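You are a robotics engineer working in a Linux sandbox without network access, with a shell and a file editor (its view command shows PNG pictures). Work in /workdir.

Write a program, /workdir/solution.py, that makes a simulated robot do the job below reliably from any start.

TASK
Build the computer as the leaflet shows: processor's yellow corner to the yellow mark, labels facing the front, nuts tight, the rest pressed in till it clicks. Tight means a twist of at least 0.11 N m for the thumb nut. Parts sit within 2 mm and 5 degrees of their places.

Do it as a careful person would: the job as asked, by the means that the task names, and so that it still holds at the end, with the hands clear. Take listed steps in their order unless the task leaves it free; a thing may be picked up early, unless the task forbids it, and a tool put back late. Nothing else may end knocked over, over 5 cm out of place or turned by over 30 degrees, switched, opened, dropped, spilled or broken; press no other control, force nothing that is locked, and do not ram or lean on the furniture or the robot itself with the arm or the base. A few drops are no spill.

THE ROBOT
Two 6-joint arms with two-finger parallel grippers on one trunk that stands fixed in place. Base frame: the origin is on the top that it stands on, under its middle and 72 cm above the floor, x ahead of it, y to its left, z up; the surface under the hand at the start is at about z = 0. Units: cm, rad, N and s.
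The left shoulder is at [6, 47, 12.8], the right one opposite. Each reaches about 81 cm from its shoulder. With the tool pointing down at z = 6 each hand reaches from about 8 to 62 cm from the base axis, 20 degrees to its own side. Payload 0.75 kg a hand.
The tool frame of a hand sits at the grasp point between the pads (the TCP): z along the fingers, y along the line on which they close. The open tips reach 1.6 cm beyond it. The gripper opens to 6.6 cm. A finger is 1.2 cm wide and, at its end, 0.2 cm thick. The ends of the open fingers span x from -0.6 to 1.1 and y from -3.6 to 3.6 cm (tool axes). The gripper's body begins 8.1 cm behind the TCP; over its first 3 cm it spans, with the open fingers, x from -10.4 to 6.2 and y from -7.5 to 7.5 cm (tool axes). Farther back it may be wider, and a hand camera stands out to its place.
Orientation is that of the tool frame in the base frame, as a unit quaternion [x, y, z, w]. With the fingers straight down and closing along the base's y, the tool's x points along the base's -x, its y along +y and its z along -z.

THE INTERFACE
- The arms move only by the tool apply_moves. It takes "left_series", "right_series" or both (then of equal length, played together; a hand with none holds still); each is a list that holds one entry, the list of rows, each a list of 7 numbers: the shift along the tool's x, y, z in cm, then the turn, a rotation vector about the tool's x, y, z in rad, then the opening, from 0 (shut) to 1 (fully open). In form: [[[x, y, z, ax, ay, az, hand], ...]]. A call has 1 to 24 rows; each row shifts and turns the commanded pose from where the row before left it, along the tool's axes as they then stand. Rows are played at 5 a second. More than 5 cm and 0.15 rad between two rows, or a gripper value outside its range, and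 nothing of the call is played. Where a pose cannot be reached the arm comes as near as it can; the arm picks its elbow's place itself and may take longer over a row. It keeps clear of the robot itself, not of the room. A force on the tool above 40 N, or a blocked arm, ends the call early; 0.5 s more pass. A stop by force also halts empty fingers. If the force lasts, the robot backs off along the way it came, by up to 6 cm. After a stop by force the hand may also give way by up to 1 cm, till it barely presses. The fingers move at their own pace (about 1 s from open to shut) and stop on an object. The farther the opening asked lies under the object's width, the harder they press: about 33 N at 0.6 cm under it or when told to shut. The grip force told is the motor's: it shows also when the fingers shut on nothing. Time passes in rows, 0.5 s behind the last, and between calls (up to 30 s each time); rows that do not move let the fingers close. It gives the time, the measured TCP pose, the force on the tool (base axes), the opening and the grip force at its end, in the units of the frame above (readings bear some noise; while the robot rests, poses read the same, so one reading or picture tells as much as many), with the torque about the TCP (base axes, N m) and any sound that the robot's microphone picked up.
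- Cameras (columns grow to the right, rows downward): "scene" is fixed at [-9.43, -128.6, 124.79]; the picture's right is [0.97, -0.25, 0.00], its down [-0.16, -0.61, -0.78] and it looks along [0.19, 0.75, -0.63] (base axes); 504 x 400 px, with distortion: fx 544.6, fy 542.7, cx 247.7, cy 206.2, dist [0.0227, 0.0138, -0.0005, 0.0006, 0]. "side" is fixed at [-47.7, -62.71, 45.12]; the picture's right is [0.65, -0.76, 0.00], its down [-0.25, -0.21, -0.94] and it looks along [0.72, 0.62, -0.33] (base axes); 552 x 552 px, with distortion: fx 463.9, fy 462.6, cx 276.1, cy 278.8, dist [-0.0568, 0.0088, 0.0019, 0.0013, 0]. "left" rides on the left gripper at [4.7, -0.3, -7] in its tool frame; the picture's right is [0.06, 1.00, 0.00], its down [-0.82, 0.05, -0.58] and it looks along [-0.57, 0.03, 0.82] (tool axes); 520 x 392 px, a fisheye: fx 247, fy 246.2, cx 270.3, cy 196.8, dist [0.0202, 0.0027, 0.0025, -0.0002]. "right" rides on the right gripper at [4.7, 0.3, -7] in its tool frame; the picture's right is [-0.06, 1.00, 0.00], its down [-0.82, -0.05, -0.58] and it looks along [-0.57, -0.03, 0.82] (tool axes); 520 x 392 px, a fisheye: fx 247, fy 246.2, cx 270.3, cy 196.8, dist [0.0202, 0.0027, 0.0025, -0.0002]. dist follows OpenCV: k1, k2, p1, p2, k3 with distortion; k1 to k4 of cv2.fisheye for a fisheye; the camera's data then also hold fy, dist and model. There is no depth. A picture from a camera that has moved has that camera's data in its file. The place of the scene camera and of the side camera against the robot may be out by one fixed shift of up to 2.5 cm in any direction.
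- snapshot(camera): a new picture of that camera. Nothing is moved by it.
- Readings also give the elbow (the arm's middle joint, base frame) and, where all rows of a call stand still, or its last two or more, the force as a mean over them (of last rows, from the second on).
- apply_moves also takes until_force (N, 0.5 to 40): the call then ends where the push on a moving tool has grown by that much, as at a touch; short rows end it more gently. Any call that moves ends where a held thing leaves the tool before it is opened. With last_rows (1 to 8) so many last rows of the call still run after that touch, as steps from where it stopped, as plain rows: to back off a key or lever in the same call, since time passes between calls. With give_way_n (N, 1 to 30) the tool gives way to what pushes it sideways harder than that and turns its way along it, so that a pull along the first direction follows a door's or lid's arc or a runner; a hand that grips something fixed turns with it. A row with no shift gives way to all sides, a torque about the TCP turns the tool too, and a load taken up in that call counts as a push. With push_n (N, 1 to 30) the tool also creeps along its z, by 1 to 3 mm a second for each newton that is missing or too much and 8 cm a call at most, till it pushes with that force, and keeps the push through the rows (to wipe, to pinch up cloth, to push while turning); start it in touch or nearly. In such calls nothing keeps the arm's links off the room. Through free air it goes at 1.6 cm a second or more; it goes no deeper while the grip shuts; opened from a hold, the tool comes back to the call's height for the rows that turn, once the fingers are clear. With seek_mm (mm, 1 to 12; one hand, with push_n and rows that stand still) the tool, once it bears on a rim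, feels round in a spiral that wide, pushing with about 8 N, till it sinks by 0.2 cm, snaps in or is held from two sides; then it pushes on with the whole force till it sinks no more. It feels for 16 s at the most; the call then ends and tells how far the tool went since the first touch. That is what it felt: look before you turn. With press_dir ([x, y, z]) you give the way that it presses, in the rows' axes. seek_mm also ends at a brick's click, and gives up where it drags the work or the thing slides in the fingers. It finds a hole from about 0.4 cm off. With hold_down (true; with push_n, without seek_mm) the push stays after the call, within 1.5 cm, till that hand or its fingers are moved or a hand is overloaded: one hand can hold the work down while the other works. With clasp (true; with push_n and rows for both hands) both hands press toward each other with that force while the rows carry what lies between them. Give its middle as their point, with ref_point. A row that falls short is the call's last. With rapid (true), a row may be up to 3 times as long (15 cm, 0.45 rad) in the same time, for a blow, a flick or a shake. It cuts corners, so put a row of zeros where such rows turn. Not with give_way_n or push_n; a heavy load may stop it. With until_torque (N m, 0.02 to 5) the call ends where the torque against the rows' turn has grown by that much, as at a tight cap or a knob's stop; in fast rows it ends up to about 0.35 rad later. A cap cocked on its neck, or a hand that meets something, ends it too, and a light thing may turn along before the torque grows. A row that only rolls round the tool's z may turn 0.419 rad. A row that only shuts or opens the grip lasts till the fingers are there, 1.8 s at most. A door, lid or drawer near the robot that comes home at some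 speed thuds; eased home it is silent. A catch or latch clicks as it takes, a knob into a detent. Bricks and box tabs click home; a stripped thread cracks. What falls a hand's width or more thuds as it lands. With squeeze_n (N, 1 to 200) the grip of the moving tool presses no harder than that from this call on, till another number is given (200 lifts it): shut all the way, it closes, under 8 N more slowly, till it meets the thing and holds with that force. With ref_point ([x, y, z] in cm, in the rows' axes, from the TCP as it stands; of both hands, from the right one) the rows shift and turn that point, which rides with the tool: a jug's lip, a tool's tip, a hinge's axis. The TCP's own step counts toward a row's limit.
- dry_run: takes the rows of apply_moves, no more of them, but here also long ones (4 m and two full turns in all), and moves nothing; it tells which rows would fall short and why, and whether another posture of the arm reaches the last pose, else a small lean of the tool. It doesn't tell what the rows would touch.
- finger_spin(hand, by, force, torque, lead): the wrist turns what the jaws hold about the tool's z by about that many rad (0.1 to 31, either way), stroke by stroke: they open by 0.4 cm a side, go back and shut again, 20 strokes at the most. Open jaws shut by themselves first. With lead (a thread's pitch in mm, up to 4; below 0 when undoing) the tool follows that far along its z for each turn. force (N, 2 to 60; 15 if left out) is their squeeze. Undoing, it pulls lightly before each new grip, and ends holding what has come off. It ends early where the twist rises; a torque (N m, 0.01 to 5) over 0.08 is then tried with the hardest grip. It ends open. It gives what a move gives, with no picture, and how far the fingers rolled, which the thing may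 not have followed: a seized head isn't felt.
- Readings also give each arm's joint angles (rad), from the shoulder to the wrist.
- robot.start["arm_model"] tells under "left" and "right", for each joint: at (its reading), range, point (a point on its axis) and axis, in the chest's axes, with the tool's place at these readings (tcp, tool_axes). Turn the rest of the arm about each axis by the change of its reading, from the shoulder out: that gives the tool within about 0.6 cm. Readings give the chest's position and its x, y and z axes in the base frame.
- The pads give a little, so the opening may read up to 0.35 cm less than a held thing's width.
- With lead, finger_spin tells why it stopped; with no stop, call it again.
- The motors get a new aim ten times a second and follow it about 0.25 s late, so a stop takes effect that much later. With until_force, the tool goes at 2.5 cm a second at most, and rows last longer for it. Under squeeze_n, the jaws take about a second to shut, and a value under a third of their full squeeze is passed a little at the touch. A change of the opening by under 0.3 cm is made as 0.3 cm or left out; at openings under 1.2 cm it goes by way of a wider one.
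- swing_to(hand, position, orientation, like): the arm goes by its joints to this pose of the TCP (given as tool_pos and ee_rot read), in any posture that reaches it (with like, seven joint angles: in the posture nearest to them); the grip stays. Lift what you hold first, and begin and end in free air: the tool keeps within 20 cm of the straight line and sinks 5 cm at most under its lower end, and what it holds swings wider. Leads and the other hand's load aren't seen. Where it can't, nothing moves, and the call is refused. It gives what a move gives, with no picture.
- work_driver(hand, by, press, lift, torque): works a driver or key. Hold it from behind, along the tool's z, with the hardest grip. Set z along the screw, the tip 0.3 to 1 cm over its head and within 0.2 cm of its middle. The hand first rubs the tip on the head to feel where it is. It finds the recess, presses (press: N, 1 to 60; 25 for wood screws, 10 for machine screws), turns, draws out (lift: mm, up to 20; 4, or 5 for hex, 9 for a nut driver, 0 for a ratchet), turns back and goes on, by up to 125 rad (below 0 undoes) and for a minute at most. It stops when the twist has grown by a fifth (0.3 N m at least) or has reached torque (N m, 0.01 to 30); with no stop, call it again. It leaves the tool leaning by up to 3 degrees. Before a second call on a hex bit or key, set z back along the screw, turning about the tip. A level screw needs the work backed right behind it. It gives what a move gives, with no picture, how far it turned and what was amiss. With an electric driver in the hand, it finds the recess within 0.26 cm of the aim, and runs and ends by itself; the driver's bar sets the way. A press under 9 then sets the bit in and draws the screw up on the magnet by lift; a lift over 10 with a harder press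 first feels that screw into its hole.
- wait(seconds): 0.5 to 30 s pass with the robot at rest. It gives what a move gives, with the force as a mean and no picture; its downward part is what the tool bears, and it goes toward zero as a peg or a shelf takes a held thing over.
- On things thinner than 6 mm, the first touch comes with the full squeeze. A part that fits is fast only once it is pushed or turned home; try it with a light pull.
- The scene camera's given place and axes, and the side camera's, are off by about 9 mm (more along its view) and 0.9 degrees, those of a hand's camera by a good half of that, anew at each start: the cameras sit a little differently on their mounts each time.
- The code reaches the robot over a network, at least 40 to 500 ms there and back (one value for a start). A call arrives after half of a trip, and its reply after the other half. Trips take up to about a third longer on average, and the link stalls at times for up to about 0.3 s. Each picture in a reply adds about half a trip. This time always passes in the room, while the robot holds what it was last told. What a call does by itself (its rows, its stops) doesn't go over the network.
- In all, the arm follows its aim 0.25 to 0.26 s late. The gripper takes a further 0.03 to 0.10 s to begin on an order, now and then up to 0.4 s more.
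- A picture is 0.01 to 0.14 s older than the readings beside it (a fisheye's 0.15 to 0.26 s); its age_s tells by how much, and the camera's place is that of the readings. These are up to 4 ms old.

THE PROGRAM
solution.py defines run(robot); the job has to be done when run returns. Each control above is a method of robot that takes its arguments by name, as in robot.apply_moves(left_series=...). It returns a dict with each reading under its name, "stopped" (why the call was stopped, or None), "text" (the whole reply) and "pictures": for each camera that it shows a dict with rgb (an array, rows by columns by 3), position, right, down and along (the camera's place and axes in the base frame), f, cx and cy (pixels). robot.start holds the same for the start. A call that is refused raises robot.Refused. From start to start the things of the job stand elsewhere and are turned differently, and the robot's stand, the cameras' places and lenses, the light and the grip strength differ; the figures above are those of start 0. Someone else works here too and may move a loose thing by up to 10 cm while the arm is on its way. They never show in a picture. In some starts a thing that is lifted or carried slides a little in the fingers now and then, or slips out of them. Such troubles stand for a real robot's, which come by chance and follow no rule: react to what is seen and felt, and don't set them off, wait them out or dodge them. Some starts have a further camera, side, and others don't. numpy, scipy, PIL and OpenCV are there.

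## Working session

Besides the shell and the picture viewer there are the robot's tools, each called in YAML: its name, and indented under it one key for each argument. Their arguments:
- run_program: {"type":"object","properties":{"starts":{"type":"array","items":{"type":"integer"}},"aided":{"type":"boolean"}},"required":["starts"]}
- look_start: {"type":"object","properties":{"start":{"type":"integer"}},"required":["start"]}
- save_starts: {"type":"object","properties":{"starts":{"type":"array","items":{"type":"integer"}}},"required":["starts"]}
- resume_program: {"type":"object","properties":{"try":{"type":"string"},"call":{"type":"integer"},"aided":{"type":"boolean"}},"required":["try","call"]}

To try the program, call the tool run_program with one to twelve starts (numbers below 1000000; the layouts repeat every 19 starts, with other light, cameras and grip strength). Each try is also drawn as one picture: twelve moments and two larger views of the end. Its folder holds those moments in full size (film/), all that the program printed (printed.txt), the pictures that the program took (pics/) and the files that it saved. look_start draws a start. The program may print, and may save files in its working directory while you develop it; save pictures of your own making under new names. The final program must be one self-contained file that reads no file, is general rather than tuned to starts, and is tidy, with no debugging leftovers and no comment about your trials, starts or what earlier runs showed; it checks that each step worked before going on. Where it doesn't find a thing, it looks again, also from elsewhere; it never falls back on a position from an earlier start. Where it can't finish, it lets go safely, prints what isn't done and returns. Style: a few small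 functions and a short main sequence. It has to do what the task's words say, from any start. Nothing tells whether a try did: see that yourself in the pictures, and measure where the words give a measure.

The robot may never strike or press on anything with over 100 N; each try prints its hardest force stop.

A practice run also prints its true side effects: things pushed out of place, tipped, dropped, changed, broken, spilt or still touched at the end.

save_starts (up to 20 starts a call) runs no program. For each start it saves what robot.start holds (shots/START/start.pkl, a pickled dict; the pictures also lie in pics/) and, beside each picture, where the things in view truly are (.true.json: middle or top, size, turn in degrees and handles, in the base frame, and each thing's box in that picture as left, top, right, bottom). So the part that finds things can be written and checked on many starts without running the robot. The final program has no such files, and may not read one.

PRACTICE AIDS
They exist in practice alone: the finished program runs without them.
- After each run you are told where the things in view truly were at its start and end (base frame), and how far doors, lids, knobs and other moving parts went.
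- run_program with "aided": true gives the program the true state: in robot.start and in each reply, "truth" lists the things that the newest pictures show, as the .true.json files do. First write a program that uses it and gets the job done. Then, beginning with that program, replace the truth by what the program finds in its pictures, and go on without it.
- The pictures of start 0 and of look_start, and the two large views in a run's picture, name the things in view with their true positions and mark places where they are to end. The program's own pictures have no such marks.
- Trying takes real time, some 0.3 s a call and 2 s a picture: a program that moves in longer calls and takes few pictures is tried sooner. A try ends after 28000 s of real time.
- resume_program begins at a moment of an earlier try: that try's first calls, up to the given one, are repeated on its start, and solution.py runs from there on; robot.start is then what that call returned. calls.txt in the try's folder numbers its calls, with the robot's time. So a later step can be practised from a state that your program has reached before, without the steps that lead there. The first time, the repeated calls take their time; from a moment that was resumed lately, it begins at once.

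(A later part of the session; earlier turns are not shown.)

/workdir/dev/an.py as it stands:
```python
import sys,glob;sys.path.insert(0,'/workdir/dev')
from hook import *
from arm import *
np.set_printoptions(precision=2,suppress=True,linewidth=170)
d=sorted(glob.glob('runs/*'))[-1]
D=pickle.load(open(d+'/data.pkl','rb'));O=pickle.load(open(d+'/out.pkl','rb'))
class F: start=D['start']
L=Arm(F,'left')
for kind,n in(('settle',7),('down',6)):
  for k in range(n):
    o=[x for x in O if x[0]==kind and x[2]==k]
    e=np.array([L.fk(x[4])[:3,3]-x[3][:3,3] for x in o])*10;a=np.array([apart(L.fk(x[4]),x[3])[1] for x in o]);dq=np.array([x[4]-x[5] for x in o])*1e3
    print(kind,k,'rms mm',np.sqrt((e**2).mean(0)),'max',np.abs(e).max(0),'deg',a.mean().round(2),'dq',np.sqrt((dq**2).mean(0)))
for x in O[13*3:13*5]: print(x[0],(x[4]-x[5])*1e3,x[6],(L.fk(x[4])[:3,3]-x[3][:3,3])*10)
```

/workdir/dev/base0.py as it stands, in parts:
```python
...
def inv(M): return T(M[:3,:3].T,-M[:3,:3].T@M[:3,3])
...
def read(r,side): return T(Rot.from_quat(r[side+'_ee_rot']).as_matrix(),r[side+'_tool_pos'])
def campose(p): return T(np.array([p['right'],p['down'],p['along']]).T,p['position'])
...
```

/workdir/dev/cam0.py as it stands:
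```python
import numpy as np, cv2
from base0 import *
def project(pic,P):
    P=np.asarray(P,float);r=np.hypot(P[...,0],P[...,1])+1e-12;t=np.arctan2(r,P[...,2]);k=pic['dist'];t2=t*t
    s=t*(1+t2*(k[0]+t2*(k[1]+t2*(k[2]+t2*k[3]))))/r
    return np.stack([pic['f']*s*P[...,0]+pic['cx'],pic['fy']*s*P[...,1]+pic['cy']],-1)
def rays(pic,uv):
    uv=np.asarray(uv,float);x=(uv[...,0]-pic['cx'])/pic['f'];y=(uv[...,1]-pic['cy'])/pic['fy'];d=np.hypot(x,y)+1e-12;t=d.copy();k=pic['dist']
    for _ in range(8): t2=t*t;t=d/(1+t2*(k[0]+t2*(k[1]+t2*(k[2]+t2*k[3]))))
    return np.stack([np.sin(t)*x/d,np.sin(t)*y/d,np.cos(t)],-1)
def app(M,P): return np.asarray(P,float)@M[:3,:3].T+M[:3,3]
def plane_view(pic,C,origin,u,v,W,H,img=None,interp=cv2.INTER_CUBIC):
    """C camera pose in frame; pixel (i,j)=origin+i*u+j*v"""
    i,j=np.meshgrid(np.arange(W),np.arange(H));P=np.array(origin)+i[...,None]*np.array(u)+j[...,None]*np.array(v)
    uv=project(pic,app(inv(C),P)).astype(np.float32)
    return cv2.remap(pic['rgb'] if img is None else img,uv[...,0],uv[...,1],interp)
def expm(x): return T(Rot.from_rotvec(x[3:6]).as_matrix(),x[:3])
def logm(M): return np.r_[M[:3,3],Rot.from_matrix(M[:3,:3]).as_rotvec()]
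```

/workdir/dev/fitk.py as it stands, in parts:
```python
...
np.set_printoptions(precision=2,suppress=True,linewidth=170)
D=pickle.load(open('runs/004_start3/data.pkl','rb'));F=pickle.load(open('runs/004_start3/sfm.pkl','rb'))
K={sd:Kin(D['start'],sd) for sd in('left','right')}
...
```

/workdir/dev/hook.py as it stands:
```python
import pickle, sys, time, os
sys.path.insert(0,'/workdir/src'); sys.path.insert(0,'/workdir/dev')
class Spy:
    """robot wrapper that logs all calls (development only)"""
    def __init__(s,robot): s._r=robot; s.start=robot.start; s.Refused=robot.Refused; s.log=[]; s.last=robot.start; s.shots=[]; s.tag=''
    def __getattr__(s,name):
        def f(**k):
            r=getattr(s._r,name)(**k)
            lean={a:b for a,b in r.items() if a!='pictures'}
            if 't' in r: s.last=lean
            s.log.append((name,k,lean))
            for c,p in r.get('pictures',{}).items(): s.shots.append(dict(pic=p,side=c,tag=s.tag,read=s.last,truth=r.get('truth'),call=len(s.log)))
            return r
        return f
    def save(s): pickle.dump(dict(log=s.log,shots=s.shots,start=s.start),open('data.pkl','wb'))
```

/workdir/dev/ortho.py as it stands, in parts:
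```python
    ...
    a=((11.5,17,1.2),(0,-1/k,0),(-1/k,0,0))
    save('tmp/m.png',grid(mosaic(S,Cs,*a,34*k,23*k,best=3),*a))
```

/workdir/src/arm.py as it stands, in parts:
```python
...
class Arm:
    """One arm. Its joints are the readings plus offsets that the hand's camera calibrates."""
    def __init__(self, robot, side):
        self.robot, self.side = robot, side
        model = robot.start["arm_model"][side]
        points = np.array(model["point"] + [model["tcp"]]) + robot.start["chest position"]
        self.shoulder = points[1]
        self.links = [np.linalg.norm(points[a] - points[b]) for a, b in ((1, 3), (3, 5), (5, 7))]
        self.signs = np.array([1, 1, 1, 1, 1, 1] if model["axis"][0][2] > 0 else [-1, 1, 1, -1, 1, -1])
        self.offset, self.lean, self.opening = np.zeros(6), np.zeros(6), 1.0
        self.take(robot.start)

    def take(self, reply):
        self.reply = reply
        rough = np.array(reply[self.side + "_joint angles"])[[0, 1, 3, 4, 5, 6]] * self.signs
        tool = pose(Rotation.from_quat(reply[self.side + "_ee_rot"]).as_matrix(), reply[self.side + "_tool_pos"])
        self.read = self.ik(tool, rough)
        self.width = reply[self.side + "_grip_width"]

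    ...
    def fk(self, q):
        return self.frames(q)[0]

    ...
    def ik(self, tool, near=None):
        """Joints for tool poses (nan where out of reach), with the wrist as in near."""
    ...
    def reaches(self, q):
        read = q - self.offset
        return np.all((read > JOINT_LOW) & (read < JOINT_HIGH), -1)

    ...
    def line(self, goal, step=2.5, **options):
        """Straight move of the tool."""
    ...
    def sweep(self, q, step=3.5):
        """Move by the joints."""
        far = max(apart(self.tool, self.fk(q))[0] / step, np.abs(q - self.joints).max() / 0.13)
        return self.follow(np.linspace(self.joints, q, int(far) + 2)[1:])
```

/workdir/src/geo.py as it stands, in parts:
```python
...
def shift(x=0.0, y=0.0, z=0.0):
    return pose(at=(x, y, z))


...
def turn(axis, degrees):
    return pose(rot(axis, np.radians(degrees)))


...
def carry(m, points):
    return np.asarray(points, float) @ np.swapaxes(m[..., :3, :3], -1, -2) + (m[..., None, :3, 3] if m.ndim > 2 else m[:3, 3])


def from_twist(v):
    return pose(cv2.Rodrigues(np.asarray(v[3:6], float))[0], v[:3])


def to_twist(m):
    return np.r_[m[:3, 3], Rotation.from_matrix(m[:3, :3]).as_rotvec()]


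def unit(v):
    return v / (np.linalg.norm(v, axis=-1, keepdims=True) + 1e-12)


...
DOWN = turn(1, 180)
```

run_program:
  starts: [3]
  aided: true

```text
start 3: the program ran to its end; ended at 437 s after 339 calls; force stops 0; side effects: none; picture: runs/006_start3/film.png
truly, at the start (base frame, cm): processor middle [27.3, -19.5, 1.5], turned -10.0 degrees; heat sink middle [8.0, -21.2, 1.7], turned 41.0 degrees; thumb nut middle [33.3, -17.5, 2.6], turned -90.0 degrees; thumb nut middle [33.3, -21.0, 2.6], turned -90.0 degrees; thumb nut middle [33.3, -24.5, 2.6], turned -90.0 degrees; thumb nut middle [33.3, -28.0, 2.6], turned -90.0 degrees; cooling fan middle [58.5, -23.3, 0.8], turned 94.0 degrees; memory stick middle [30.5, 35.3, 2.3], turned -19.0 degrees; memory stick middle [29.1, 31.0, 2.3], turned -19.0 degrees; graphics card middle [33.7, 44.9, 4.1], turned -109.0 degrees; network card middle [26.8, 42.2, 1.0], turned -51.0 degrees; disk drive middle [37.3, -32.0, 5.6], turned -90.0 degrees; disk drive middle [41.9, -32.0, 5.6], turned -90.0 degrees; coin cell middle [27.2, -24.3, 1.5], turned -90.0 degrees; beeper middle [22.6, -38.6, 0.6], turned 93.0 degrees; mainboard frame middle [33.8, 4.0, 2.5], turned -90.0 degrees
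truly, at the end (base frame, cm): processor middle [27.3, -19.5, 1.5], turned -10.0 degrees; heat sink middle [8.0, -21.2, 1.7], turned 41.0 degrees; thumb nut middle [33.3, -17.5, 2.6], turned -90.0 degrees; thumb nut middle [33.3, -21.0, 2.6], turned -90.0 degrees; thumb nut middle [33.3, -24.5, 2.6], turned -90.0 degrees; thumb nut middle [33.3, -28.0, 2.6], turned -90.0 degrees; cooling fan middle [58.5, -23.3, 0.8], turned 94.0 degrees; memory stick middle [30.5, 35.3, 2.3], turned -19.0 degrees; memory stick middle [29.1, 31.0, 2.3], turned -19.0 degrees; graphics card middle [33.7, 44.9, 4.1], turned -109.0 degrees; network card middle [26.8, 42.2, 1.0], turned -51.0 degrees; disk drive middle [37.3, -32.0, 5.6], turned -90.0 degrees; disk drive middle [41.9, -32.0, 5.6], turned -90.0 degrees; coin cell middle [27.2, -24.3, 1.5], turned -90.0 degrees; beeper middle [22.6, -38.6, 0.6], turned 93.0 degrees; card holder middle [31.4, 38.0, 1.3], turned -109.0 degrees
```

```bash
cd /workdir; python3 dev/an.py
```

```text
settle 0 rms mm [1.41 1.52 1.89] max [4.2  3.49 4.81] deg 0.48 dq [3.31 4.97 5.73 5.34 5.91 4.64]
settle 1 rms mm [0.75 0.96 1.46] max [1.79 3.12 2.8 ] deg 0.4 dq [1.89 3.52 5.22 2.68 3.25 5.09]
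settle 2 rms mm [0.66 0.57 1.02] max [1.38 1.64 2.01] deg 0.33 dq [1.8  3.83 3.11 3.13 3.27 3.48]
settle 3 rms mm [0.61 0.4  1.08] max [1.43 0.8  2.27] deg 0.28 dq [1.62 3.1  1.86 2.63 2.11 3.58]
settle 4 rms mm [0.65 0.5  0.84] max [1.47 1.34 2.3 ] deg 0.29 dq [1.29 3.23 2.74 2.25 2.96 3.67]
settle 5 rms mm [0.52 0.57 1.03] max [1.19 1.24 2.63] deg 0.3 dq [1.72 3.58 2.2  2.83 2.14 3.04]
settle 6 rms mm [0.72 0.54 1.05] max [1.85 1.5  2.09] deg 0.29 dq [1.62 3.68 3.18 3.05 2.31 3.25]
down 0 rms mm [0.66 0.64 1.28] max [1.75 1.77 2.29] deg 0.37 dq [1.67 3.56 3.73 2.91 3.76 3.55]
down 1 rms mm [0.52 0.6  1.32] max [1.15 1.06 2.86] deg 0.33 dq [1.49 3.28 4.97 2.36 4.63 3.87]
down 2 rms mm [0.48 0.47 1.26] max [1.31 0.95 2.47] deg 0.26 dq [1.62 2.97 4.1  1.78 4.34 4.18]
down 3 rms mm [0.55 0.47 1.31] max [1.37 1.1  2.45] deg 0.3 dq [1.85 3.15 2.82 2.47 3.65 3.29]
down 4 rms mm [0.54 0.39 1.18] max [1.27 0.88 2.16] deg 0.27 dq [1.22 3.08 3.37 1.81 3.65 4.16]
down 5 rms mm [0.46 0.61 1.72] max [1.13 1.44 4.21] deg 0.24 dq [2.04 3.13 3.76 2.31 3.87 2.81]
settle [-8.21 -3.14  4.48 -1.14 -6.88  4.81] [ 1.    1.   -1.    0.07  1.   -0.3 ] [-3.32 -2.86  0.24]
settle [-0.1  -1.55  1.47 -0.58 -2.69 -0.44] [ 1.    1.   -1.    0.94  1.   -0.79] [-0.02 -0.26  0.34]
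settle [ 0.22 -1.03  0.61 -0.58 -2.35 -0.11] [ 0.94  1.   -1.    1.    1.   -0.57] [ 0.18 -0.26  0.34]
settle [ 1.1   2.3  -0.64 -1.09  0.02  1.48] [ 0.67  0.84 -0.93  1.    0.99 -0.94] [ 0.38  0.04 -0.96]
settle [ 0.4   2.98 -3.77  4.5   8.51  0.08] [-0.47 -1.    0.01 -1.   -1.   -0.96] [ 0.38  1.34 -0.36]
settle [0.51 0.92 0.35 3.93 3.69 0.89] [-0.63 -1.    0.86 -1.   -1.   -1.  ] [ 0.38  1.24 -0.56]
settle [-0.32  0.12  1.01 -0.52  3.31  0.06] [-0.6  -1.    0.67 -0.74 -1.   -1.  ] [-0.72  0.54 -0.36]
down [-0.46 -0.88  2.03 -2.25 -5.01 -0.05] [-0.41 -0.94  0.67  1.    0.67 -0.46] [-0.22 -0.86 -0.16]
down [-0.75 -3.1   3.77  1.05 -9.55 -1.11] [-0.05  0.45  0.48  0.48  1.   -0.18] [ 0.48 -0.96  0.44]
down [-0.03  0.35 -4.7  -1.1   6.03  0.38] [ 0.32  0.88  1.    0.17 -1.    0.46] [-0.32  0.04  1.24]
down [-0.45  2.7   1.69  1.15  1.15 -0.12] [ 0.43  0.68  0.81  0.08 -1.    0.4 ] [-0.32  0.44 -1.86]
down [ 0.57  1.34  4.97 -1.1  -4.64  1.01] [ 0.35 -1.    0.35 -0.07  0.55  0.15] [-0.02  0.14 -2.16]
down [ 0.12 -2.48  5.72 -0.   -3.23  0.5 ] [ 0.03 -0.82  0.26  0.57  0.18 -0.59] [-0.32  0.54 -0.46]
settle [-1.2   0.34 -0.18  2.29  1.63 -3.04] [-0.6  -0.92  0.92 -0.57 -1.    1.  ] [-0.13  0.24 -0.07]
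settle [-1.03 -5.16  6.49 -0.22 -3.32  3.24] [ 0.78 -0.56  0.2  -0.79  0.11  0.19] [-1.03  0.84 -0.07]
settle [-0.06  0.97  4.98  0.22 -3.96  1.38] [ 0.87  0.83 -1.   -0.9   1.   -1.  ] [-0.33  0.54 -1.77]
settle [-0.13  0.47 -1.39 -0.21 -1.07 -4.8 ] [ 0.9  -0.17 -0.85 -0.79  1.    0.2 ] [ 0.27 -0.56  0.23]
settle [ 0.23  0.74 -2.41  0.    1.67  1.74] [ 0.84 -0.33  1.   -0.79  0.44  0.46] [ 0.27 -0.26  0.43]
settle [ 0.74  0.57  0.58  0.21  0.83 -2.28] [ 0.66 -0.58  0.94 -0.9  -1.   -0.33] [ 0.07  0.44 -0.37]
settle [ 0.86  0.46  0.72  0.   -1.18  4.15] [-0.12 -0.68  0.42 -0.9  -0.61 -0.14] [ 0.27  0.14 -0.37]
down [-0.1   4.32 -2.23 -1.45  4.09 -5.32] [-0.42  0.59  1.   -0.18 -1.    0.33] [-0.33 -0.06 -0.87]
down [-1.09  2.52  0.31  0.22 -0.84  0.36] [-0.15 -0.84  0.97  0.75 -0.72  0.81] [-0.23 -0.26 -0.97]
down [ 1.46 -0.72  1.12 -0.22 -2.39  4.82] [ 0.17 -0.38  0.84  0.86 -0.1  -0.48] [ 0.47  0.14 -0.07]
down [ 1.49  4.53 -0.05  0.45 -0.5   5.55] [-1.    0.58  0.9   0.64 -0.73 -1.  ] [ 0.57  0.24 -1.57]
down [-0.03  2.68 -2.37  2.11 -0.51 -8.17] [-0.99 -0.77  1.   -0.62 -0.73  1.  ] [ 0.77 -0.46 -0.27]
down [-1.25 -2.4   4.63  2.12 -2.43 -6.72] [-0.68 -0.05  0.49 -1.   -0.09  1.  ] [-0.53  0.74 -0.47]
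```

```bash
cd /workdir; cat > dev/an.py <<'E'
import sys,glob;sys.path.insert(0,'/workdir/dev')
from hook import *
from arm import *
from base0 import campose,read
np.set_printoptions(precision=2,suppress=True,linewidth=170)
D=pickle.load(open('runs/004_start3/data.pkl','rb'))
class F: start=D['start']
L=Arm(F,'left');S=[s for s in D['shots'] if s['side']=='left']
print(S[0]['pic']['position'],repr(S[0]['pic']['right'].tolist()),L.links)
A=np.array([to_twist(inv(read(s['read'],'left'))@campose(s['pic'])) for s in S]);m=from_twist(A.mean(0));print(A.mean(0).round(4).tolist(),A.std(0)*[10,10,10,1e3,1e3,1e3])
qj=np.array([np.array(s['read']['left_joint angles'])[[0,1,3,4,5,6]]*L.signs for s in S])
qc=np.array([L.ik(campose(s['pic'])@inv(m),q) for s,q in zip(S,qj)]);qt=np.array([L.ik(read(s['read'],'left'),q) for s,q in zip(S,qj)])
print('cam-joint',(qc-qj).std(0)*1e3,'tool-joint',(qt-qj).std(0)*1e3,'cam-tool',(qc-qt).std(0)*1e3)
for n,q in(('cam',qc),('joint',qj),('tool',qt)): print(n,np.abs(np.exp(1j*q*4096).mean(0)))
Fs=pickle.load(open('runs/004_start3/sfm.pkl','rb'))
from scipy.optimize import least_squares
ok=Fs['n'][:45]>100;C=Fs['C'][:45][ok]
for n,q in(('cam',qc),('joint',qj),('tool',qt),('avg',(qj+qt)/2),('avg3',(qj+qt+qc)/3)):
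    def res(x):
        c=C.copy();c[:,:3,3]*=1+x[18]
        return np.ravel([to_twist(e)*[10,10,10,200,200,200] for e in inv(L.fk(q[ok]+x[:6])@m@from_twist(x[6:12]))@shift(33.8,4,0)@from_twist(x[12:18])@c])
    r=least_squares(res,np.zeros(19),max_nfev=15);print(n,r.fun.reshape(-1,6).std(0)*[1,1,1,5,5,5])
E
python3 dev/an.py
```

```text
[30.06 12.51 17.08] [-0.688, 0.7257, -0.0062] [np.float64(30.585901981141575), np.float64(30.00043499684629), np.float64(19.97290414536654)]
[4.7207, -0.2803, -6.9659, -0.4897, -0.4615, 1.4609] [0.18 0.18 0.17 1.16 0.96 0.89]
cam-joint [0.68 0.84 0.95 1.17 0.95 0.7 ] tool-joint [0.69 0.98 1.33 1.26 1.44 1.36] cam-tool [0.59 0.81 1.45 1.05 1.21 1.32]
cam [0.21 0.09 0.18 0.15 0.09 0.39]
joint [0.1  0.13 0.24 0.06 0.11 0.07]
tool [0.09 0.19 0.2  0.2  0.18 0.12]
cam [0.28 0.26 0.18 1.4  1.26 0.77]
joint [0.34 0.33 0.33 1.49 1.48 1.37]
tool [0.27 0.24 0.19 1.51 1.59 0.89]
avg [0.29 0.25 0.23 1.43 1.45 0.97]
avg3 [0.28 0.25 0.19 1.39 1.36 0.85]
```

```bash
cd /workdir; cat > dev/an.py <<'E'
import sys,glob;sys.path.insert(0,'/workdir/dev')
from hook import *
from arm import *
from base0 import campose,read
np.set_printoptions(precision=1,suppress=True,linewidth=190)
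D=pickle.load(open('runs/006_start3/data.pkl','rb'))
class F: start=D['start']
L=Arm(F,'left');M=read(D['start'],'left');QC=[];Q=[];n=[]
for nm,k,r in D['log']:
    if 'left_series' not in k: continue
    for row in k['left_series'][0]: M=M@from_twist(row)
    L.take(r);qj=np.array(r['left_joint angles'])[[0,1,3,4,5,6]]*L.signs
    Q.append(qj*.6+L.read*.4);QC.append(L.ik(M,L.read));n.append(len(k['left_series'][0]))
Q=np.array(Q)*1e3;QC=np.array(QC)*1e3
for i in range(42,70): print(n[i],'dcmd',QC[i]-QC[i-1],'dq',Q[i]-Q[i-1],'u',QC[i]-Q[i])
E
python3 dev/an.py
```

```text
9 dcmd [-648.3  459.4 -817.4  -11.2  347.9  473.8] dq [-654.3  461.1 -809.7   -0.1  342.7  464.7] u [ 4.1  7.4 -5.2  2.3  2.6  2.6]
1 dcmd [ 8.2  3.1 -4.5  2.5  6.9 -7.3] dq [ 8.6  3.  -5.4  0.2  5.9 -3.3] u [ 3.6  7.5 -4.4  4.6  3.6 -1.4]
1 dcmd [ 0.1  1.5 -1.4  0.6  2.7  1.2] dq [ 0.1  0.2 -0.3 -0.   0.1  0.1] u [ 3.6  8.8 -5.4  5.1  6.1 -0.3]
1 dcmd [-0.2  1.  -0.6  0.6  2.3  0.1] dq [ 1.6  1.9 -0.5 -0.2  0.9  0.6] u [ 1.8  7.9 -5.5  5.9  7.5 -0.8]
1 dcmd [ -5.3 -26.2   4.4   0.9   0.5  -1.4] dq [-0.3  0.3 -1.8  5.2  7.6 -0.6] u [ -3.2 -18.5   0.7   1.6   0.4  -1.7]
1 dcmd [-0.5 -3.  11.8 -4.5 -8.5 -0.1] dq [ 0.  -1.4  3.4 -0.2 -4.3  0.3] u [ -3.7 -20.1   9.   -2.7  -3.8  -2.1]
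1 dcmd [-0.7 -0.9 -1.1 -4.  -3.7 -0.9] dq [-1.5 -0.3  0.3 -3.6 -0.2 -0.3] u [ -2.9 -20.7   7.7  -3.1  -7.3  -2.6]
1 dcmd [ 0.4 -0.2 -9.3  1.1 -3.3 -0.1] dq [ 0.  -0.  -4.9 -1.7 -0.3 -0.2] u [ -2.5 -20.8   3.2  -0.3 -10.3  -2.5]
1 dcmd [  0.2   0.1  20.1   2.7 -12.3   2.1] dq [ -0.1  -1.6  16.4  -0.2 -18.4   0.2] u [ -2.2 -19.2   6.9   2.6  -4.2  -0.6]
1 dcmd [ 1.1 17.6  9.4  2.3 -9.5  0. ] dq [ -0.1  -0.8  10.    2.5 -13.   -0.4] u [-1.  -0.8  6.3  2.4 -0.7 -0.1]
1 dcmd [ 2.2  9.7  9.5 -2.7 -0.3  4. ] dq [ 0.3  2.7  2.8 -0.9  4.1  0.6] u [ 0.9  6.3 13.   0.6 -5.1  3.3]
1 dcmd [  0.    0.1  13.9   2.1 -15.7  -0.7] dq [ -0.2   2.9  14.7   0.9 -14.2  -0.2] u [ 1.1  3.5 12.2  1.7 -6.6  2.8]
1 dcmd [  0.7 -24.2   7.9  -2.6 -10.6   0.1] dq [  0.4  -0.3  12.1  -0.9 -14.6   0.5] u [  1.4 -20.4   8.    0.   -2.6   2.5]
1 dcmd [-1.7 -0.6  8.9  2.3 -9.2 -3.5] dq [-0.2 -3.1  9.9  0.4 -8.7 -0.2] u [ -0.1 -18.    7.    2.   -3.2  -0.8]
11 dcmd [ -47.  -516.   757.7   -1.  -233.9 1418.7] dq [ -45.9 -523.1  757.3    3.9 -232.8 1408.7] u [ -1.1 -10.9   7.4  -3.   -4.3   9.2]
1 dcmd [ 5.6 -0.3  0.1 -2.8 -1.6  3. ] dq [ 1.3 -5.2  5.7 -4.  -5.6  6.7] u [ 3.2 -6.   1.9 -1.8 -0.3  5.4]
1 dcmd [  1.2  25.6 -16.3   0.3   5.6  -7.8] dq [ 0.4  6.7 -0.6  0.2 -0.3 -3.1] u [  4.   12.9 -13.8  -1.7   5.6   0.8]
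1 dcmd [  0.1 -14.5  -5.1  -0.3   4.   -1.3] dq [-0.  -0.2 -6.7 -0.2  3.6 -5.5] u [  4.2  -1.4 -12.1  -1.8   6.    5. ]
1 dcmd [ 0.2 -2.  15.6  0.3  1.1  7.6] dq [ 0.1  0.1 -1.6  1.3  2.3  5.6] u [ 4.2 -3.5  5.1 -2.8  4.8  7. ]
1 dcmd [-0.2 -3.7  2.4 -0.  -5.7 -7.2] dq [ 0.2 -0.1  3.6  0.1 -0.3 -3.4] u [ 3.8 -7.1  3.9 -2.9 -0.5  3.2]
1 dcmd [-3.  -1.6 -4.5 -0.3 -0.8  7.3] dq [ 0.  -1.2  0.1 -0.1 -2.   5.6] u [ 0.7 -7.4 -0.6 -3.1  0.6  4.9]
1 dcmd [-2.3 -0.8 -4.9 -0.1  4.5 -7.2] dq [-0.4 -0.  -0.1  0.   0.1 -0.4] u [-1.2 -8.2 -5.4 -3.2  5.  -1.9]
1 dcmd [  0.1  25.4  15.7   0.1 -14.1  -3.2] dq [-1.2  8.1  3.5 -1.8 -5.  -8.8] u [ 0.2  9.   6.7 -1.4 -4.2  3.7]
1 dcmd [  0.1 -18.9   9.    3.5 -13.9   7.6] dq [ -0.4   0.5  10.3   0.7 -15.5   6.5] u [  0.7 -10.4   5.4   1.4  -2.5   4.9]
1 dcmd [ 3.8  6.3  6.4 -0.1 -9.5 -0.8] dq [  2.2  -0.1   7.2  -0.2 -11.8   4.2] u [ 2.2 -4.   4.7  1.5 -0.3 -0. ]
1 dcmd [-5.6 21.9  6.1  0.2 -9.9 -6.4] dq [ 0.   8.2  5.2  1.5 -6.8  0.3] u [-3.4  9.7  5.6  0.2 -3.5 -6.8]
1 dcmd [ -1.5 -17.5   6.6  -0.8  -9.8  -5.6] dq [ -0.6   0.6   4.7   1.3 -11.1 -12.7] u [-4.3 -8.4  7.5 -1.9 -2.1  0.3]
1 dcmd [ 0.   8.5  8.9 -2.7 -9.9  8.2] dq [ -1.7  -0.7  12.6   0.  -10.7   0.6] u [-2.5  0.9  3.8 -4.6 -1.3  7.9]
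```

```bash
cd /workdir
cat > dev/collect.py <<'E'
from hook import *
from arm import *
CAL3=dict(left=[-0.82,-0.05,-0.13,2.7,0.42,0.],right=[-1.17,0.14,-0.39,1.08,2.39,-0.71])
HP=[(x,s*(3.45+f*0.42*(1.6-z)),z) for z in np.arange(1.6,-8.2,-0.8) for s in(1,-1) for f in(0,.5,1) for x in(-0.6-.12*(1.6-z),1.1+.12*(1.6-z))]
HP+=[(x,y,z) for x in np.linspace(-10.4,6.2,12) for y in np.linspace(-7.5,7.5,11) for z in(-8.1,-11,-15)]+[(6.5,0,-6),(4,0,-5.5)]
HP=np.array(HP)
def clear(g,things,m=0.9):
    P=carry(g,HP)
    if P[:,2].min()<0.6+m: return False
    if ((P[:,0]>49+0.45*P[:,2])&(P[:,1]>-20)&(P[:,1]<28)).any(): return False
    for t in things:
        c=np.array(t['centre']);s=np.array(t['size'])/2
        if t['tilt']>10: s[:2]=max(s)*1.2
        Q=carry(inv(shift(c[0],c[1],0)@turn(2,t['yaw'])),P)
        if ((np.abs(Q[:,0])<s[0]+m)&(np.abs(Q[:,1])<s[1]+m)&(Q[:,2]<t['foot_top_z'][1]+m)).any(): return False
    return True
def tour(r,A,target,things,n,rng,dist=(9.5,15),tag=''):
    c=[]
    for _ in range(1500):
        Rm=turn(2,rng.uniform(-180,180))@turn(1,rng.uniform(-50,45))@DOWN;a=rng.uniform(0.15,0.6);d=np.array([-np.sin(a),0,np.cos(a)]);D=rng.uniform(*dist)
        g=shift(*(np.array(target)-Rm[:3,:3]@(np.array([4.7,0,-7])+d*D)))@Rm;q=A.ik(g)
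        if A.reaches(q) and q[4]>0.3 and abs(q[3])<1.5 and A.reaches(A.ik(shift(z=max(0,17-g[2,3]))@g)) and clear(g,things): c.append((g,Rm[:3,:3]@d,D))
    if not c: print('none',tag);return
    V=np.array([x[1] for x in c]);w=1/np.array([x[2] for x in c])**1.5;sel=[int(np.argmax(-V[:,2]*w))]
    while len(sel)<n: sel.append(int(np.argmax(np.min(np.linalg.norm(V[:,None]-V[sel],axis=-1),1)*w)))
    sel.sort(key=lambda i:A.ik(c[i][0])[5])
    for i in sel:
        g=c[i][0];hi=shift(z=max(0,17-g[2,3]))@g
        A.sweep(A.ik(hi));A.line(g);A.line(g);A.take(r.wait(seconds=0.5));r.tag=tag;r.snapshot(camera=A.side);A.line(hi)
def begin(robot,cal=None):
    r=Spy(robot);L,R=Arm(r,'left'),Arm(r,'right')
    if cal:
        for A in(L,R): A.offset=np.radians(cal[A.side])*A.signs
    return r,L,R
E
cat > solution.py <<'E'
import sys; sys.path.insert(0,'/workdir/dev')
from collect import *
def run(robot):
    r,L,R=begin(robot,CAL3);rng=np.random.default_rng(0);th=robot.start['truth']
    th=th if isinstance(th,list) else th['things']
    R.line(shift(25,-45,28)@DOWN)
    B=np.array([33.8,4,0])
    for tag,p in(('coinsock',(-7,12,2.5)),('cpusock',(1.8,1,2.6)),('pci',(6,12,2.8)),('dimm',(-7,6,2.8))): tour(r,L,B+p,th,10,rng,tag=tag)
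    tour(r,L,(26.8,42.2,1),th,14,rng,(10,17),tag='net');tour(r,L,(33.7,44.9,4.1),th,14,rng,(12,19),tag='gpu');tour(r,L,(29.8,33,2.3),th,14,rng,(11,18),tag='mem')
    L.sweep(L.ik(shift(25,45,28)@DOWN))
    for tag,p in(('bay',(-4,-11,3)),('dimm2',(-7,-3,2.8))): tour(r,R,B+p,th,10,rng,tag=tag)
    for tag,p,d in(('cpu',(27.3,-20.5,1.5),(9.5,15)),('nut',(33.3,-19,2.6),(9.5,15)),('drive',(39.5,-32,5.6),(13,20)),('fan',(58.5,-23.3,.8),(9.5,15)),('beeper',(22.6,-38.6,.6),(9.5,13)),('sink',(8,-21.2,1.7),(11,17))): tour(r,R,p,th,12,rng,d,tag=tag)
    r.save()
E
```

```text
(no output)
```

run_program:
  starts: [3]
  aided: true

```text
start 3: the program ran to its end; ended at 1751 s after 1063 calls; force stops 1, the hardest at 40 N; side effects: none; picture: runs/007_start3/film.png
truly, at the start (base frame, cm): processor middle [27.3, -19.5, 1.5], turned -10.0 degrees; heat sink middle [8.0, -21.2, 1.7], turned 41.0 degrees; thumb nut middle [33.3, -17.5, 2.6], turned -90.0 degrees; thumb nut middle [33.3, -21.0, 2.6], turned -90.0 degrees; thumb nut middle [33.3, -24.5, 2.6], turned -90.0 degrees; thumb nut middle [33.3, -28.0, 2.6], turned -90.0 degrees; cooling fan middle [58.5, -23.3, 0.8], turned 94.0 degrees; memory stick middle [30.5, 35.3, 2.3], turned -19.0 degrees; memory stick middle [29.1, 31.0, 2.3], turned -19.0 degrees; graphics card middle [33.7, 44.9, 4.1], turned -109.0 degrees; network card middle [26.8, 42.2, 1.0], turned -51.0 degrees; disk drive middle [37.3, -32.0, 5.6], turned -90.0 degrees; disk drive middle [41.9, -32.0, 5.6], turned -90.0 degrees; coin cell middle [27.2, -24.3, 1.5], turned -90.0 degrees; beeper middle [22.6, -38.6, 0.6], turned 93.0 degrees; mainboard frame middle [33.8, 4.0, 2.5], turned -90.0 degrees
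truly, at the end (base frame, cm): processor middle [27.3, -19.5, 1.5], turned -10.0 degrees; heat sink middle [8.0, -21.2, 1.7], turned 41.0 degrees; thumb nut middle [33.3, -17.5, 2.6], turned -90.0 degrees; thumb nut middle [33.3, -21.0, 2.6], turned -90.0 degrees; thumb nut middle [33.3, -24.5, 2.6], turned -90.0 degrees; thumb nut middle [33.3, -28.0, 2.6], turned -90.0 degrees; cooling fan middle [58.5, -23.3, 0.8], turned 94.0 degrees; memory stick middle [30.5, 35.3, 2.3], turned -19.0 degrees; memory stick middle [29.1, 31.0, 2.3], turned -19.0 degrees; graphics card middle [33.7, 44.9, 4.1], turned -109.0 degrees; network card middle [26.8, 42.2, 1.0], turned -51.0 degrees; disk drive middle [37.3, -32.0, 5.6], turned -90.0 degrees; disk drive middle [41.9, -32.0, 5.6], turned -90.0 degrees; coin cell middle [27.2, -24.3, 1.5], turned -90.0 degrees; beeper middle [22.6, -38.6, 0.6], turned 93.0 degrees; card holder middle [31.4, 38.0, 1.3], turned -109.0 degrees
```

```bash
cd /workdir; cat > dev/cm.py <<'E'
import sys;sys.path.insert(0,'/workdir/dev')
from hook import *
from geo import *
from cam0 import project,campose,rays
from arm import Arm
CAL3=dict(left=([-0.82,-0.05,-0.13,2.7,0.42,0.],[0.24,-0.07,0.28,*np.radians([0.24,0.34,-0.16])]),right=([-1.17,0.14,-0.39,1.08,2.39,-0.71],[0.2,-0.07,-0.18,*np.radians([-0.28,0.94,-1.14])]))
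def load(d,cal=CAL3):
    D=pickle.load(open(d+'/data.pkl','rb'))
    class F: start=D['start']
    A={s:Arm(F,s) for s in('left','right')}
    for s in D['shots']:
        a=A[s['side']];a.take(s['read']);o,m=cal[s['side']]
        s['C']=a.fk(a.read+np.radians(o)*a.signs)@inv(a.fk(a.read))@campose(s['pic'])@from_twist(np.array(m))
    return D
def pin(s,target,half,n=380,gamma=0.55):
    C=s['C'];d=np.array(target)-C[:3,3];r=np.linalg.norm(d);d=d/r;u=unit(np.cross(d,Z));v=np.cross(d,u)
    i,j=np.meshgrid(*[np.linspace(-half,half,n)]*2);P=np.array(target)+i[...,None]*u+j[...,None]*v
    uv=project(s['pic'],carry(inv(C),P)).astype(np.float32);im=cv2.remap(s['pic']['rgb'],uv[...,0],uv[...,1],cv2.INTER_CUBIC)
    im=(255*(im/255.)**gamma).astype(np.uint8)
    cv2.putText(im,f"az{np.degrees(np.arctan2(-d[1],-d[0])):.0f} el{np.degrees(np.arcsin(-d[2])):.0f}",(2,12),0,.45,(255,255,0),1);return im
def tile(ims,cols,f='tmp/m.png'):
    h=max(i.shape[0] for i in ims);w=max(i.shape[1] for i in ims);m=np.zeros((h*-(-len(ims)//cols),w*cols,3),np.uint8)
    for k,i in enumerate(ims): m[k//cols*h:k//cols*h+i.shape[0],k%cols*w:k%cols*w+i.shape[1]]=i
    cv2.imwrite(f,m[...,::-1])
E
python3 -c "
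import sys;sys.path.insert(0,'dev')
from cm import *
D=load('runs/007_start3')
for i,(n,k,r) in enumerate(D['log']):
    if r.get('stopped'): print(i,r['stopped'],r['left_tool_pos'],r['right_tool_pos'],r['left_contact_force'],r['right_contact_force'],len(list(k.values())[0][0]))
B=np.array([33.8,4,0]);ims=[]
for tag,p,h in(('coinsock',B+(-7.3,11.5,2.5),3.5),('cpusock',B+(1.8,0.5,2.6),4),('pci',B+(6,11.7,2.8),4.2),('bay',B+(-4,-11,3),5.5)):
    ims+=[pin(s,p,h) for s in D['shots'] if s['tag']==tag][::2]
tile(ims,5)
"
```

```text
324 stopped in row 8 (left hand): the arm was blocked; the commanded pose is now the measured one [24.02, 48.84, 17.0] [25.31, -44.95, 27.73] [0.0, -0.9, 1.3] [0.2, 0.0, -0.2] 8
325 stopped in row 3 (left hand): the arm was blocked; the commanded pose is now the measured one [23.84, 48.69, 14.99] [25.31, -44.95, 27.73] [-0.3, -2.6, -9.3] [-0.4, -0.7, 0.1] 6
326 stopped in row 3 (left hand): the arm was blocked; the commanded pose is now the measured one [24.06, 48.85, 14.29] [25.31, -44.95, 27.73] [2.5, 1.2, -4.0] [-0.2, 0.3, -0.3] 5
329 stopped in row 1 (left hand): the arm was blocked (forearm on something outside); the commanded pose is now the measured one [23.89, 48.42, 14.95] [25.31, -44.95, 27.73] [-1.0, 0.1, 0.8] [-0.2, 0.8, -0.2] 1
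362 stopped in row 3 (left hand): the force on the tool passed its limit at 40 N (the readings are from after the stop); the commanded pose is now the measured one [35.77, 49.47, 14.58] [25.31, -44.95, 27.73] [-0.6, 0.2, -4.6] [0.1, 0.6, -0.5] 4
366 stopped in row 4 (left hand): the arm was blocked; the commanded pose is now the measured one [35.86, 49.5, 11.96] [25.31, -44.95, 27.73] [-0.9, -0.3, 2.1] [-0.7, 0.3, 0.0] 4
391 stopped in row 9 (left hand): the arm was blocked; the commanded pose is now the measured one [32.4, 49.04, 16.19] [25.31, -44.95, 27.73] [8.7, 3.8, 1.1] [0.4, -0.6, -0.8] 9
392 stopped in row 3 (left hand): the arm was blocked; the commanded pose is now the measured one [32.25, 48.95, 15.23] [25.31, -44.95, 27.73] [0.3, -0.3, -6.8] [0.5, 0.0, 0.5] 5
393 stopped in row 3 (left hand): the arm was blocked; the commanded pose is now the measured one [32.34, 48.84, 14.44] [25.31, -44.95, 27.73] [4.6, 1.6, -4.9] [0.3, -0.1, 1.1] 4
396 stopped in row 2 (left hand): the arm was blocked; the commanded pose is now the measured one [32.22, 48.47, 15.21] [25.31, -44.95, 27.73] [4.5, 2.3, 2.6] [-0.1, 0.4, 1.0] 2
```

View /workdir/tmp/m.png

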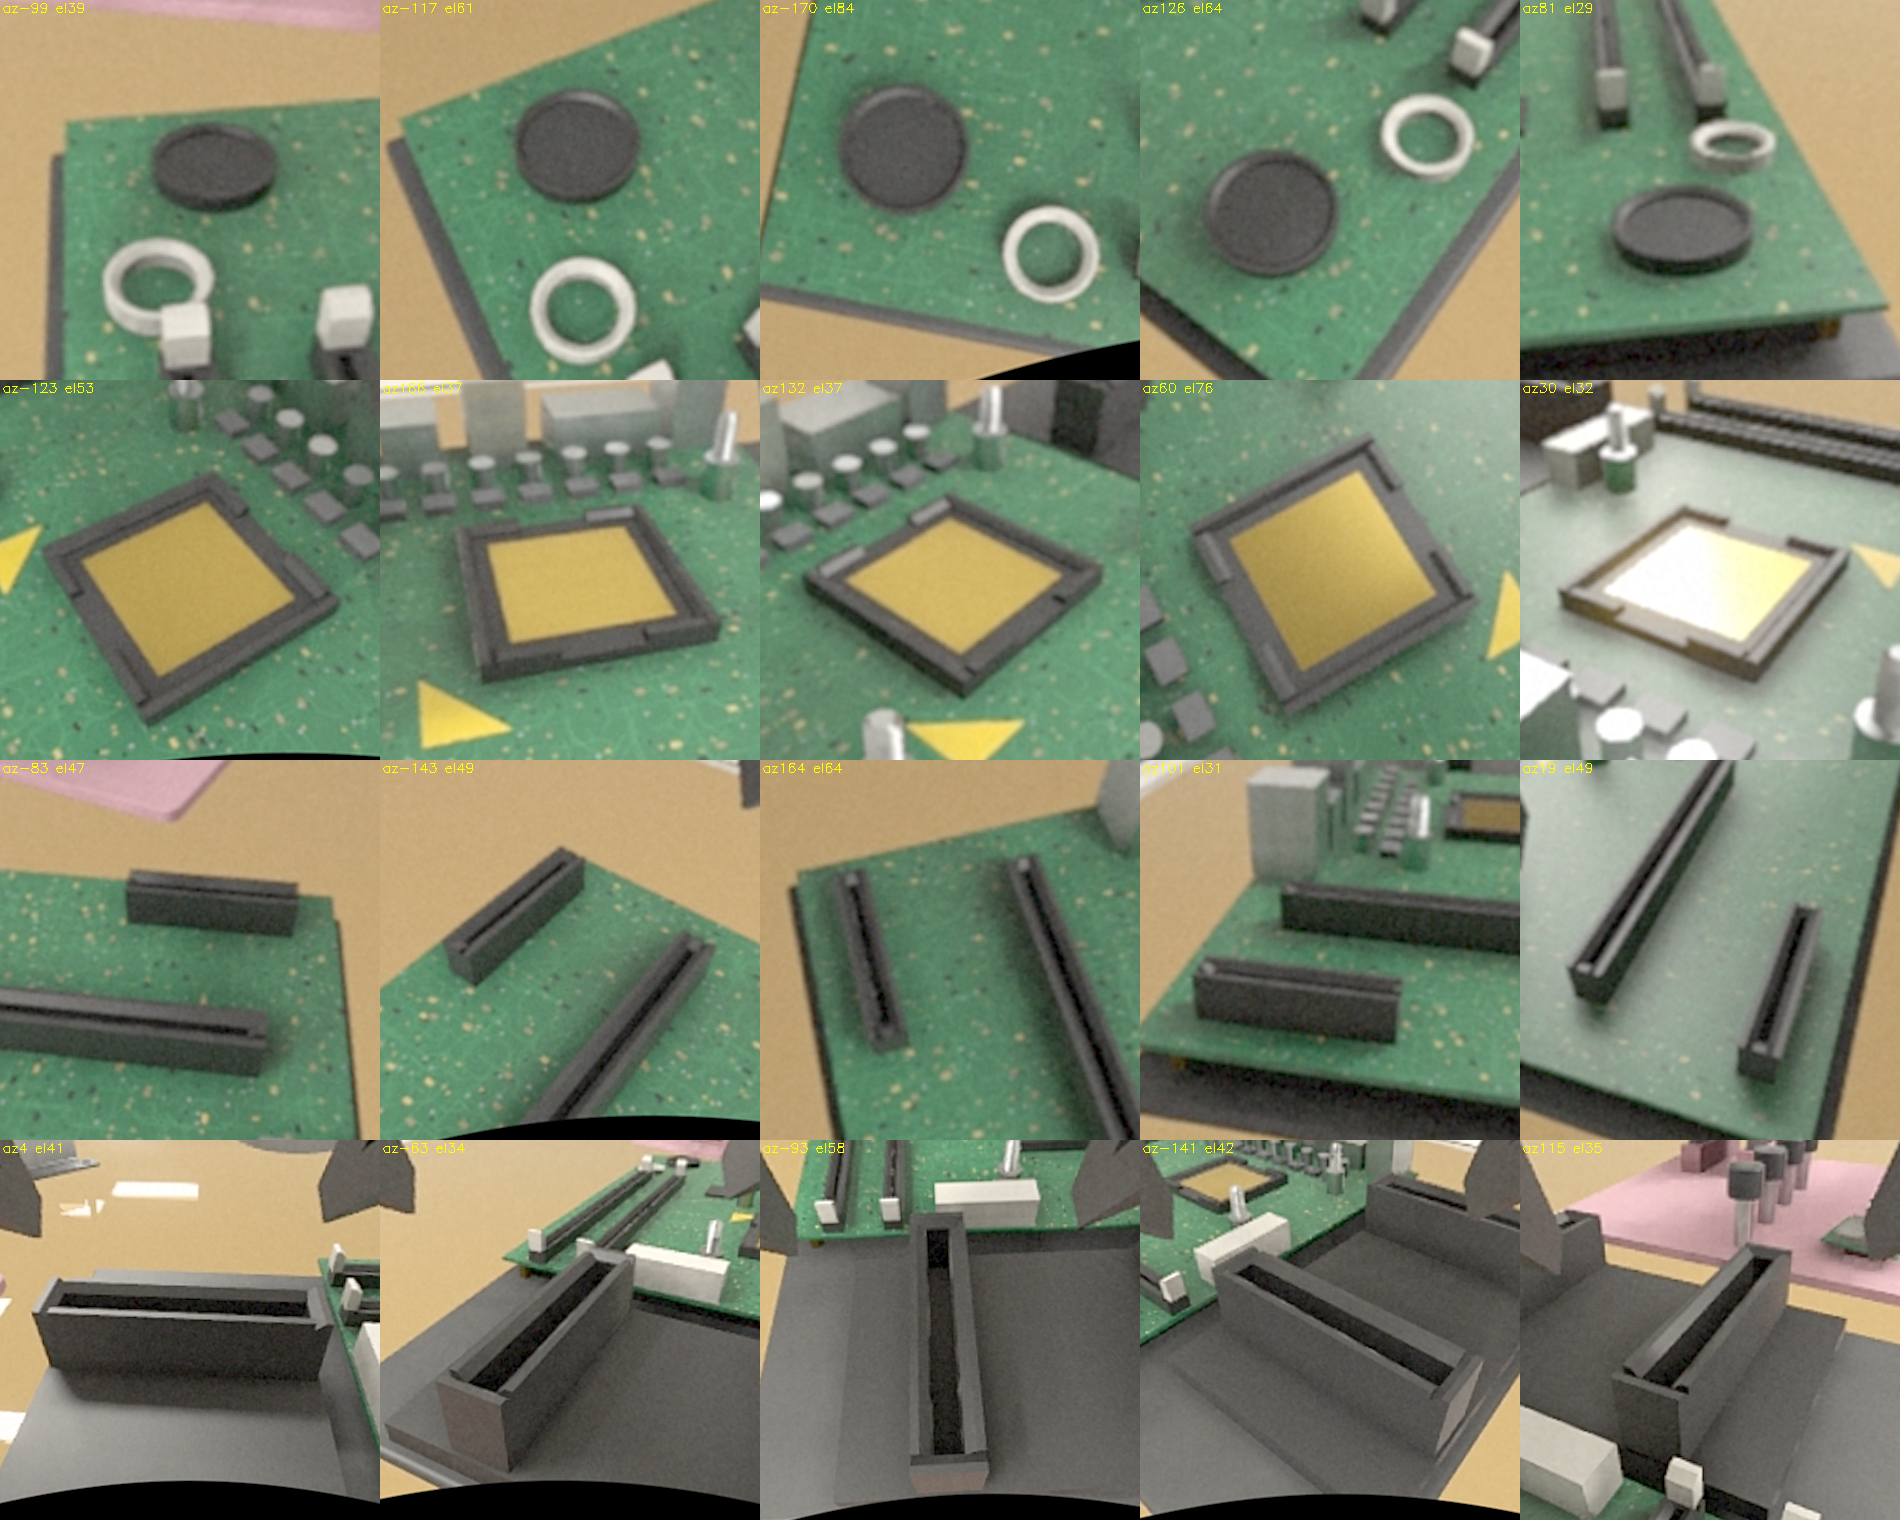

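```bash
cd /workdir; python3 -c "
import sys;sys.path.insert(0,'dev')
from cm import *
D=load('runs/007_start3');ims=[]
for tag,p,h,sl in(('net',(26.8,42.2,1),5.5,[0,2,4,7,10]),('gpu',(33.7,44.9,4.1),9,[0,3,6,9,12]),('mem',(29.8,33,2.3),8,[0,3,6,9,12]),('drive',(39.5,-32,5),7.5,[0,2,5,8,11])):
    S=[s for s in D['shots'] if s['tag']==tag]
    ims+=[pin(S[i],p,h) for i in sl]
tile(ims,5)
ims=[]
for tag,p,h,sl in(('cpu',(27.3,-21.3,1.5),4.5,[0,2,5,8,11]),('nut',(33.3,-19,2.6),3.5,[0,2,5,8,11]),('fan',(58.5,-23.3,.8),4,[0,2,5,8,11]),('sink',(8,-21.2,1.7),7,[0,2,5,8,11]),('beeper',(22.6,-38.6,.6),1.5,[0,2,5,8,11])):
    S=[s for s in D['shots'] if s['tag']==tag]
    ims+=[pin(S[i],p,h,340) for i in sl]
tile(ims,5,'tmp/m2.png')
"
```

```text
(no output)
```

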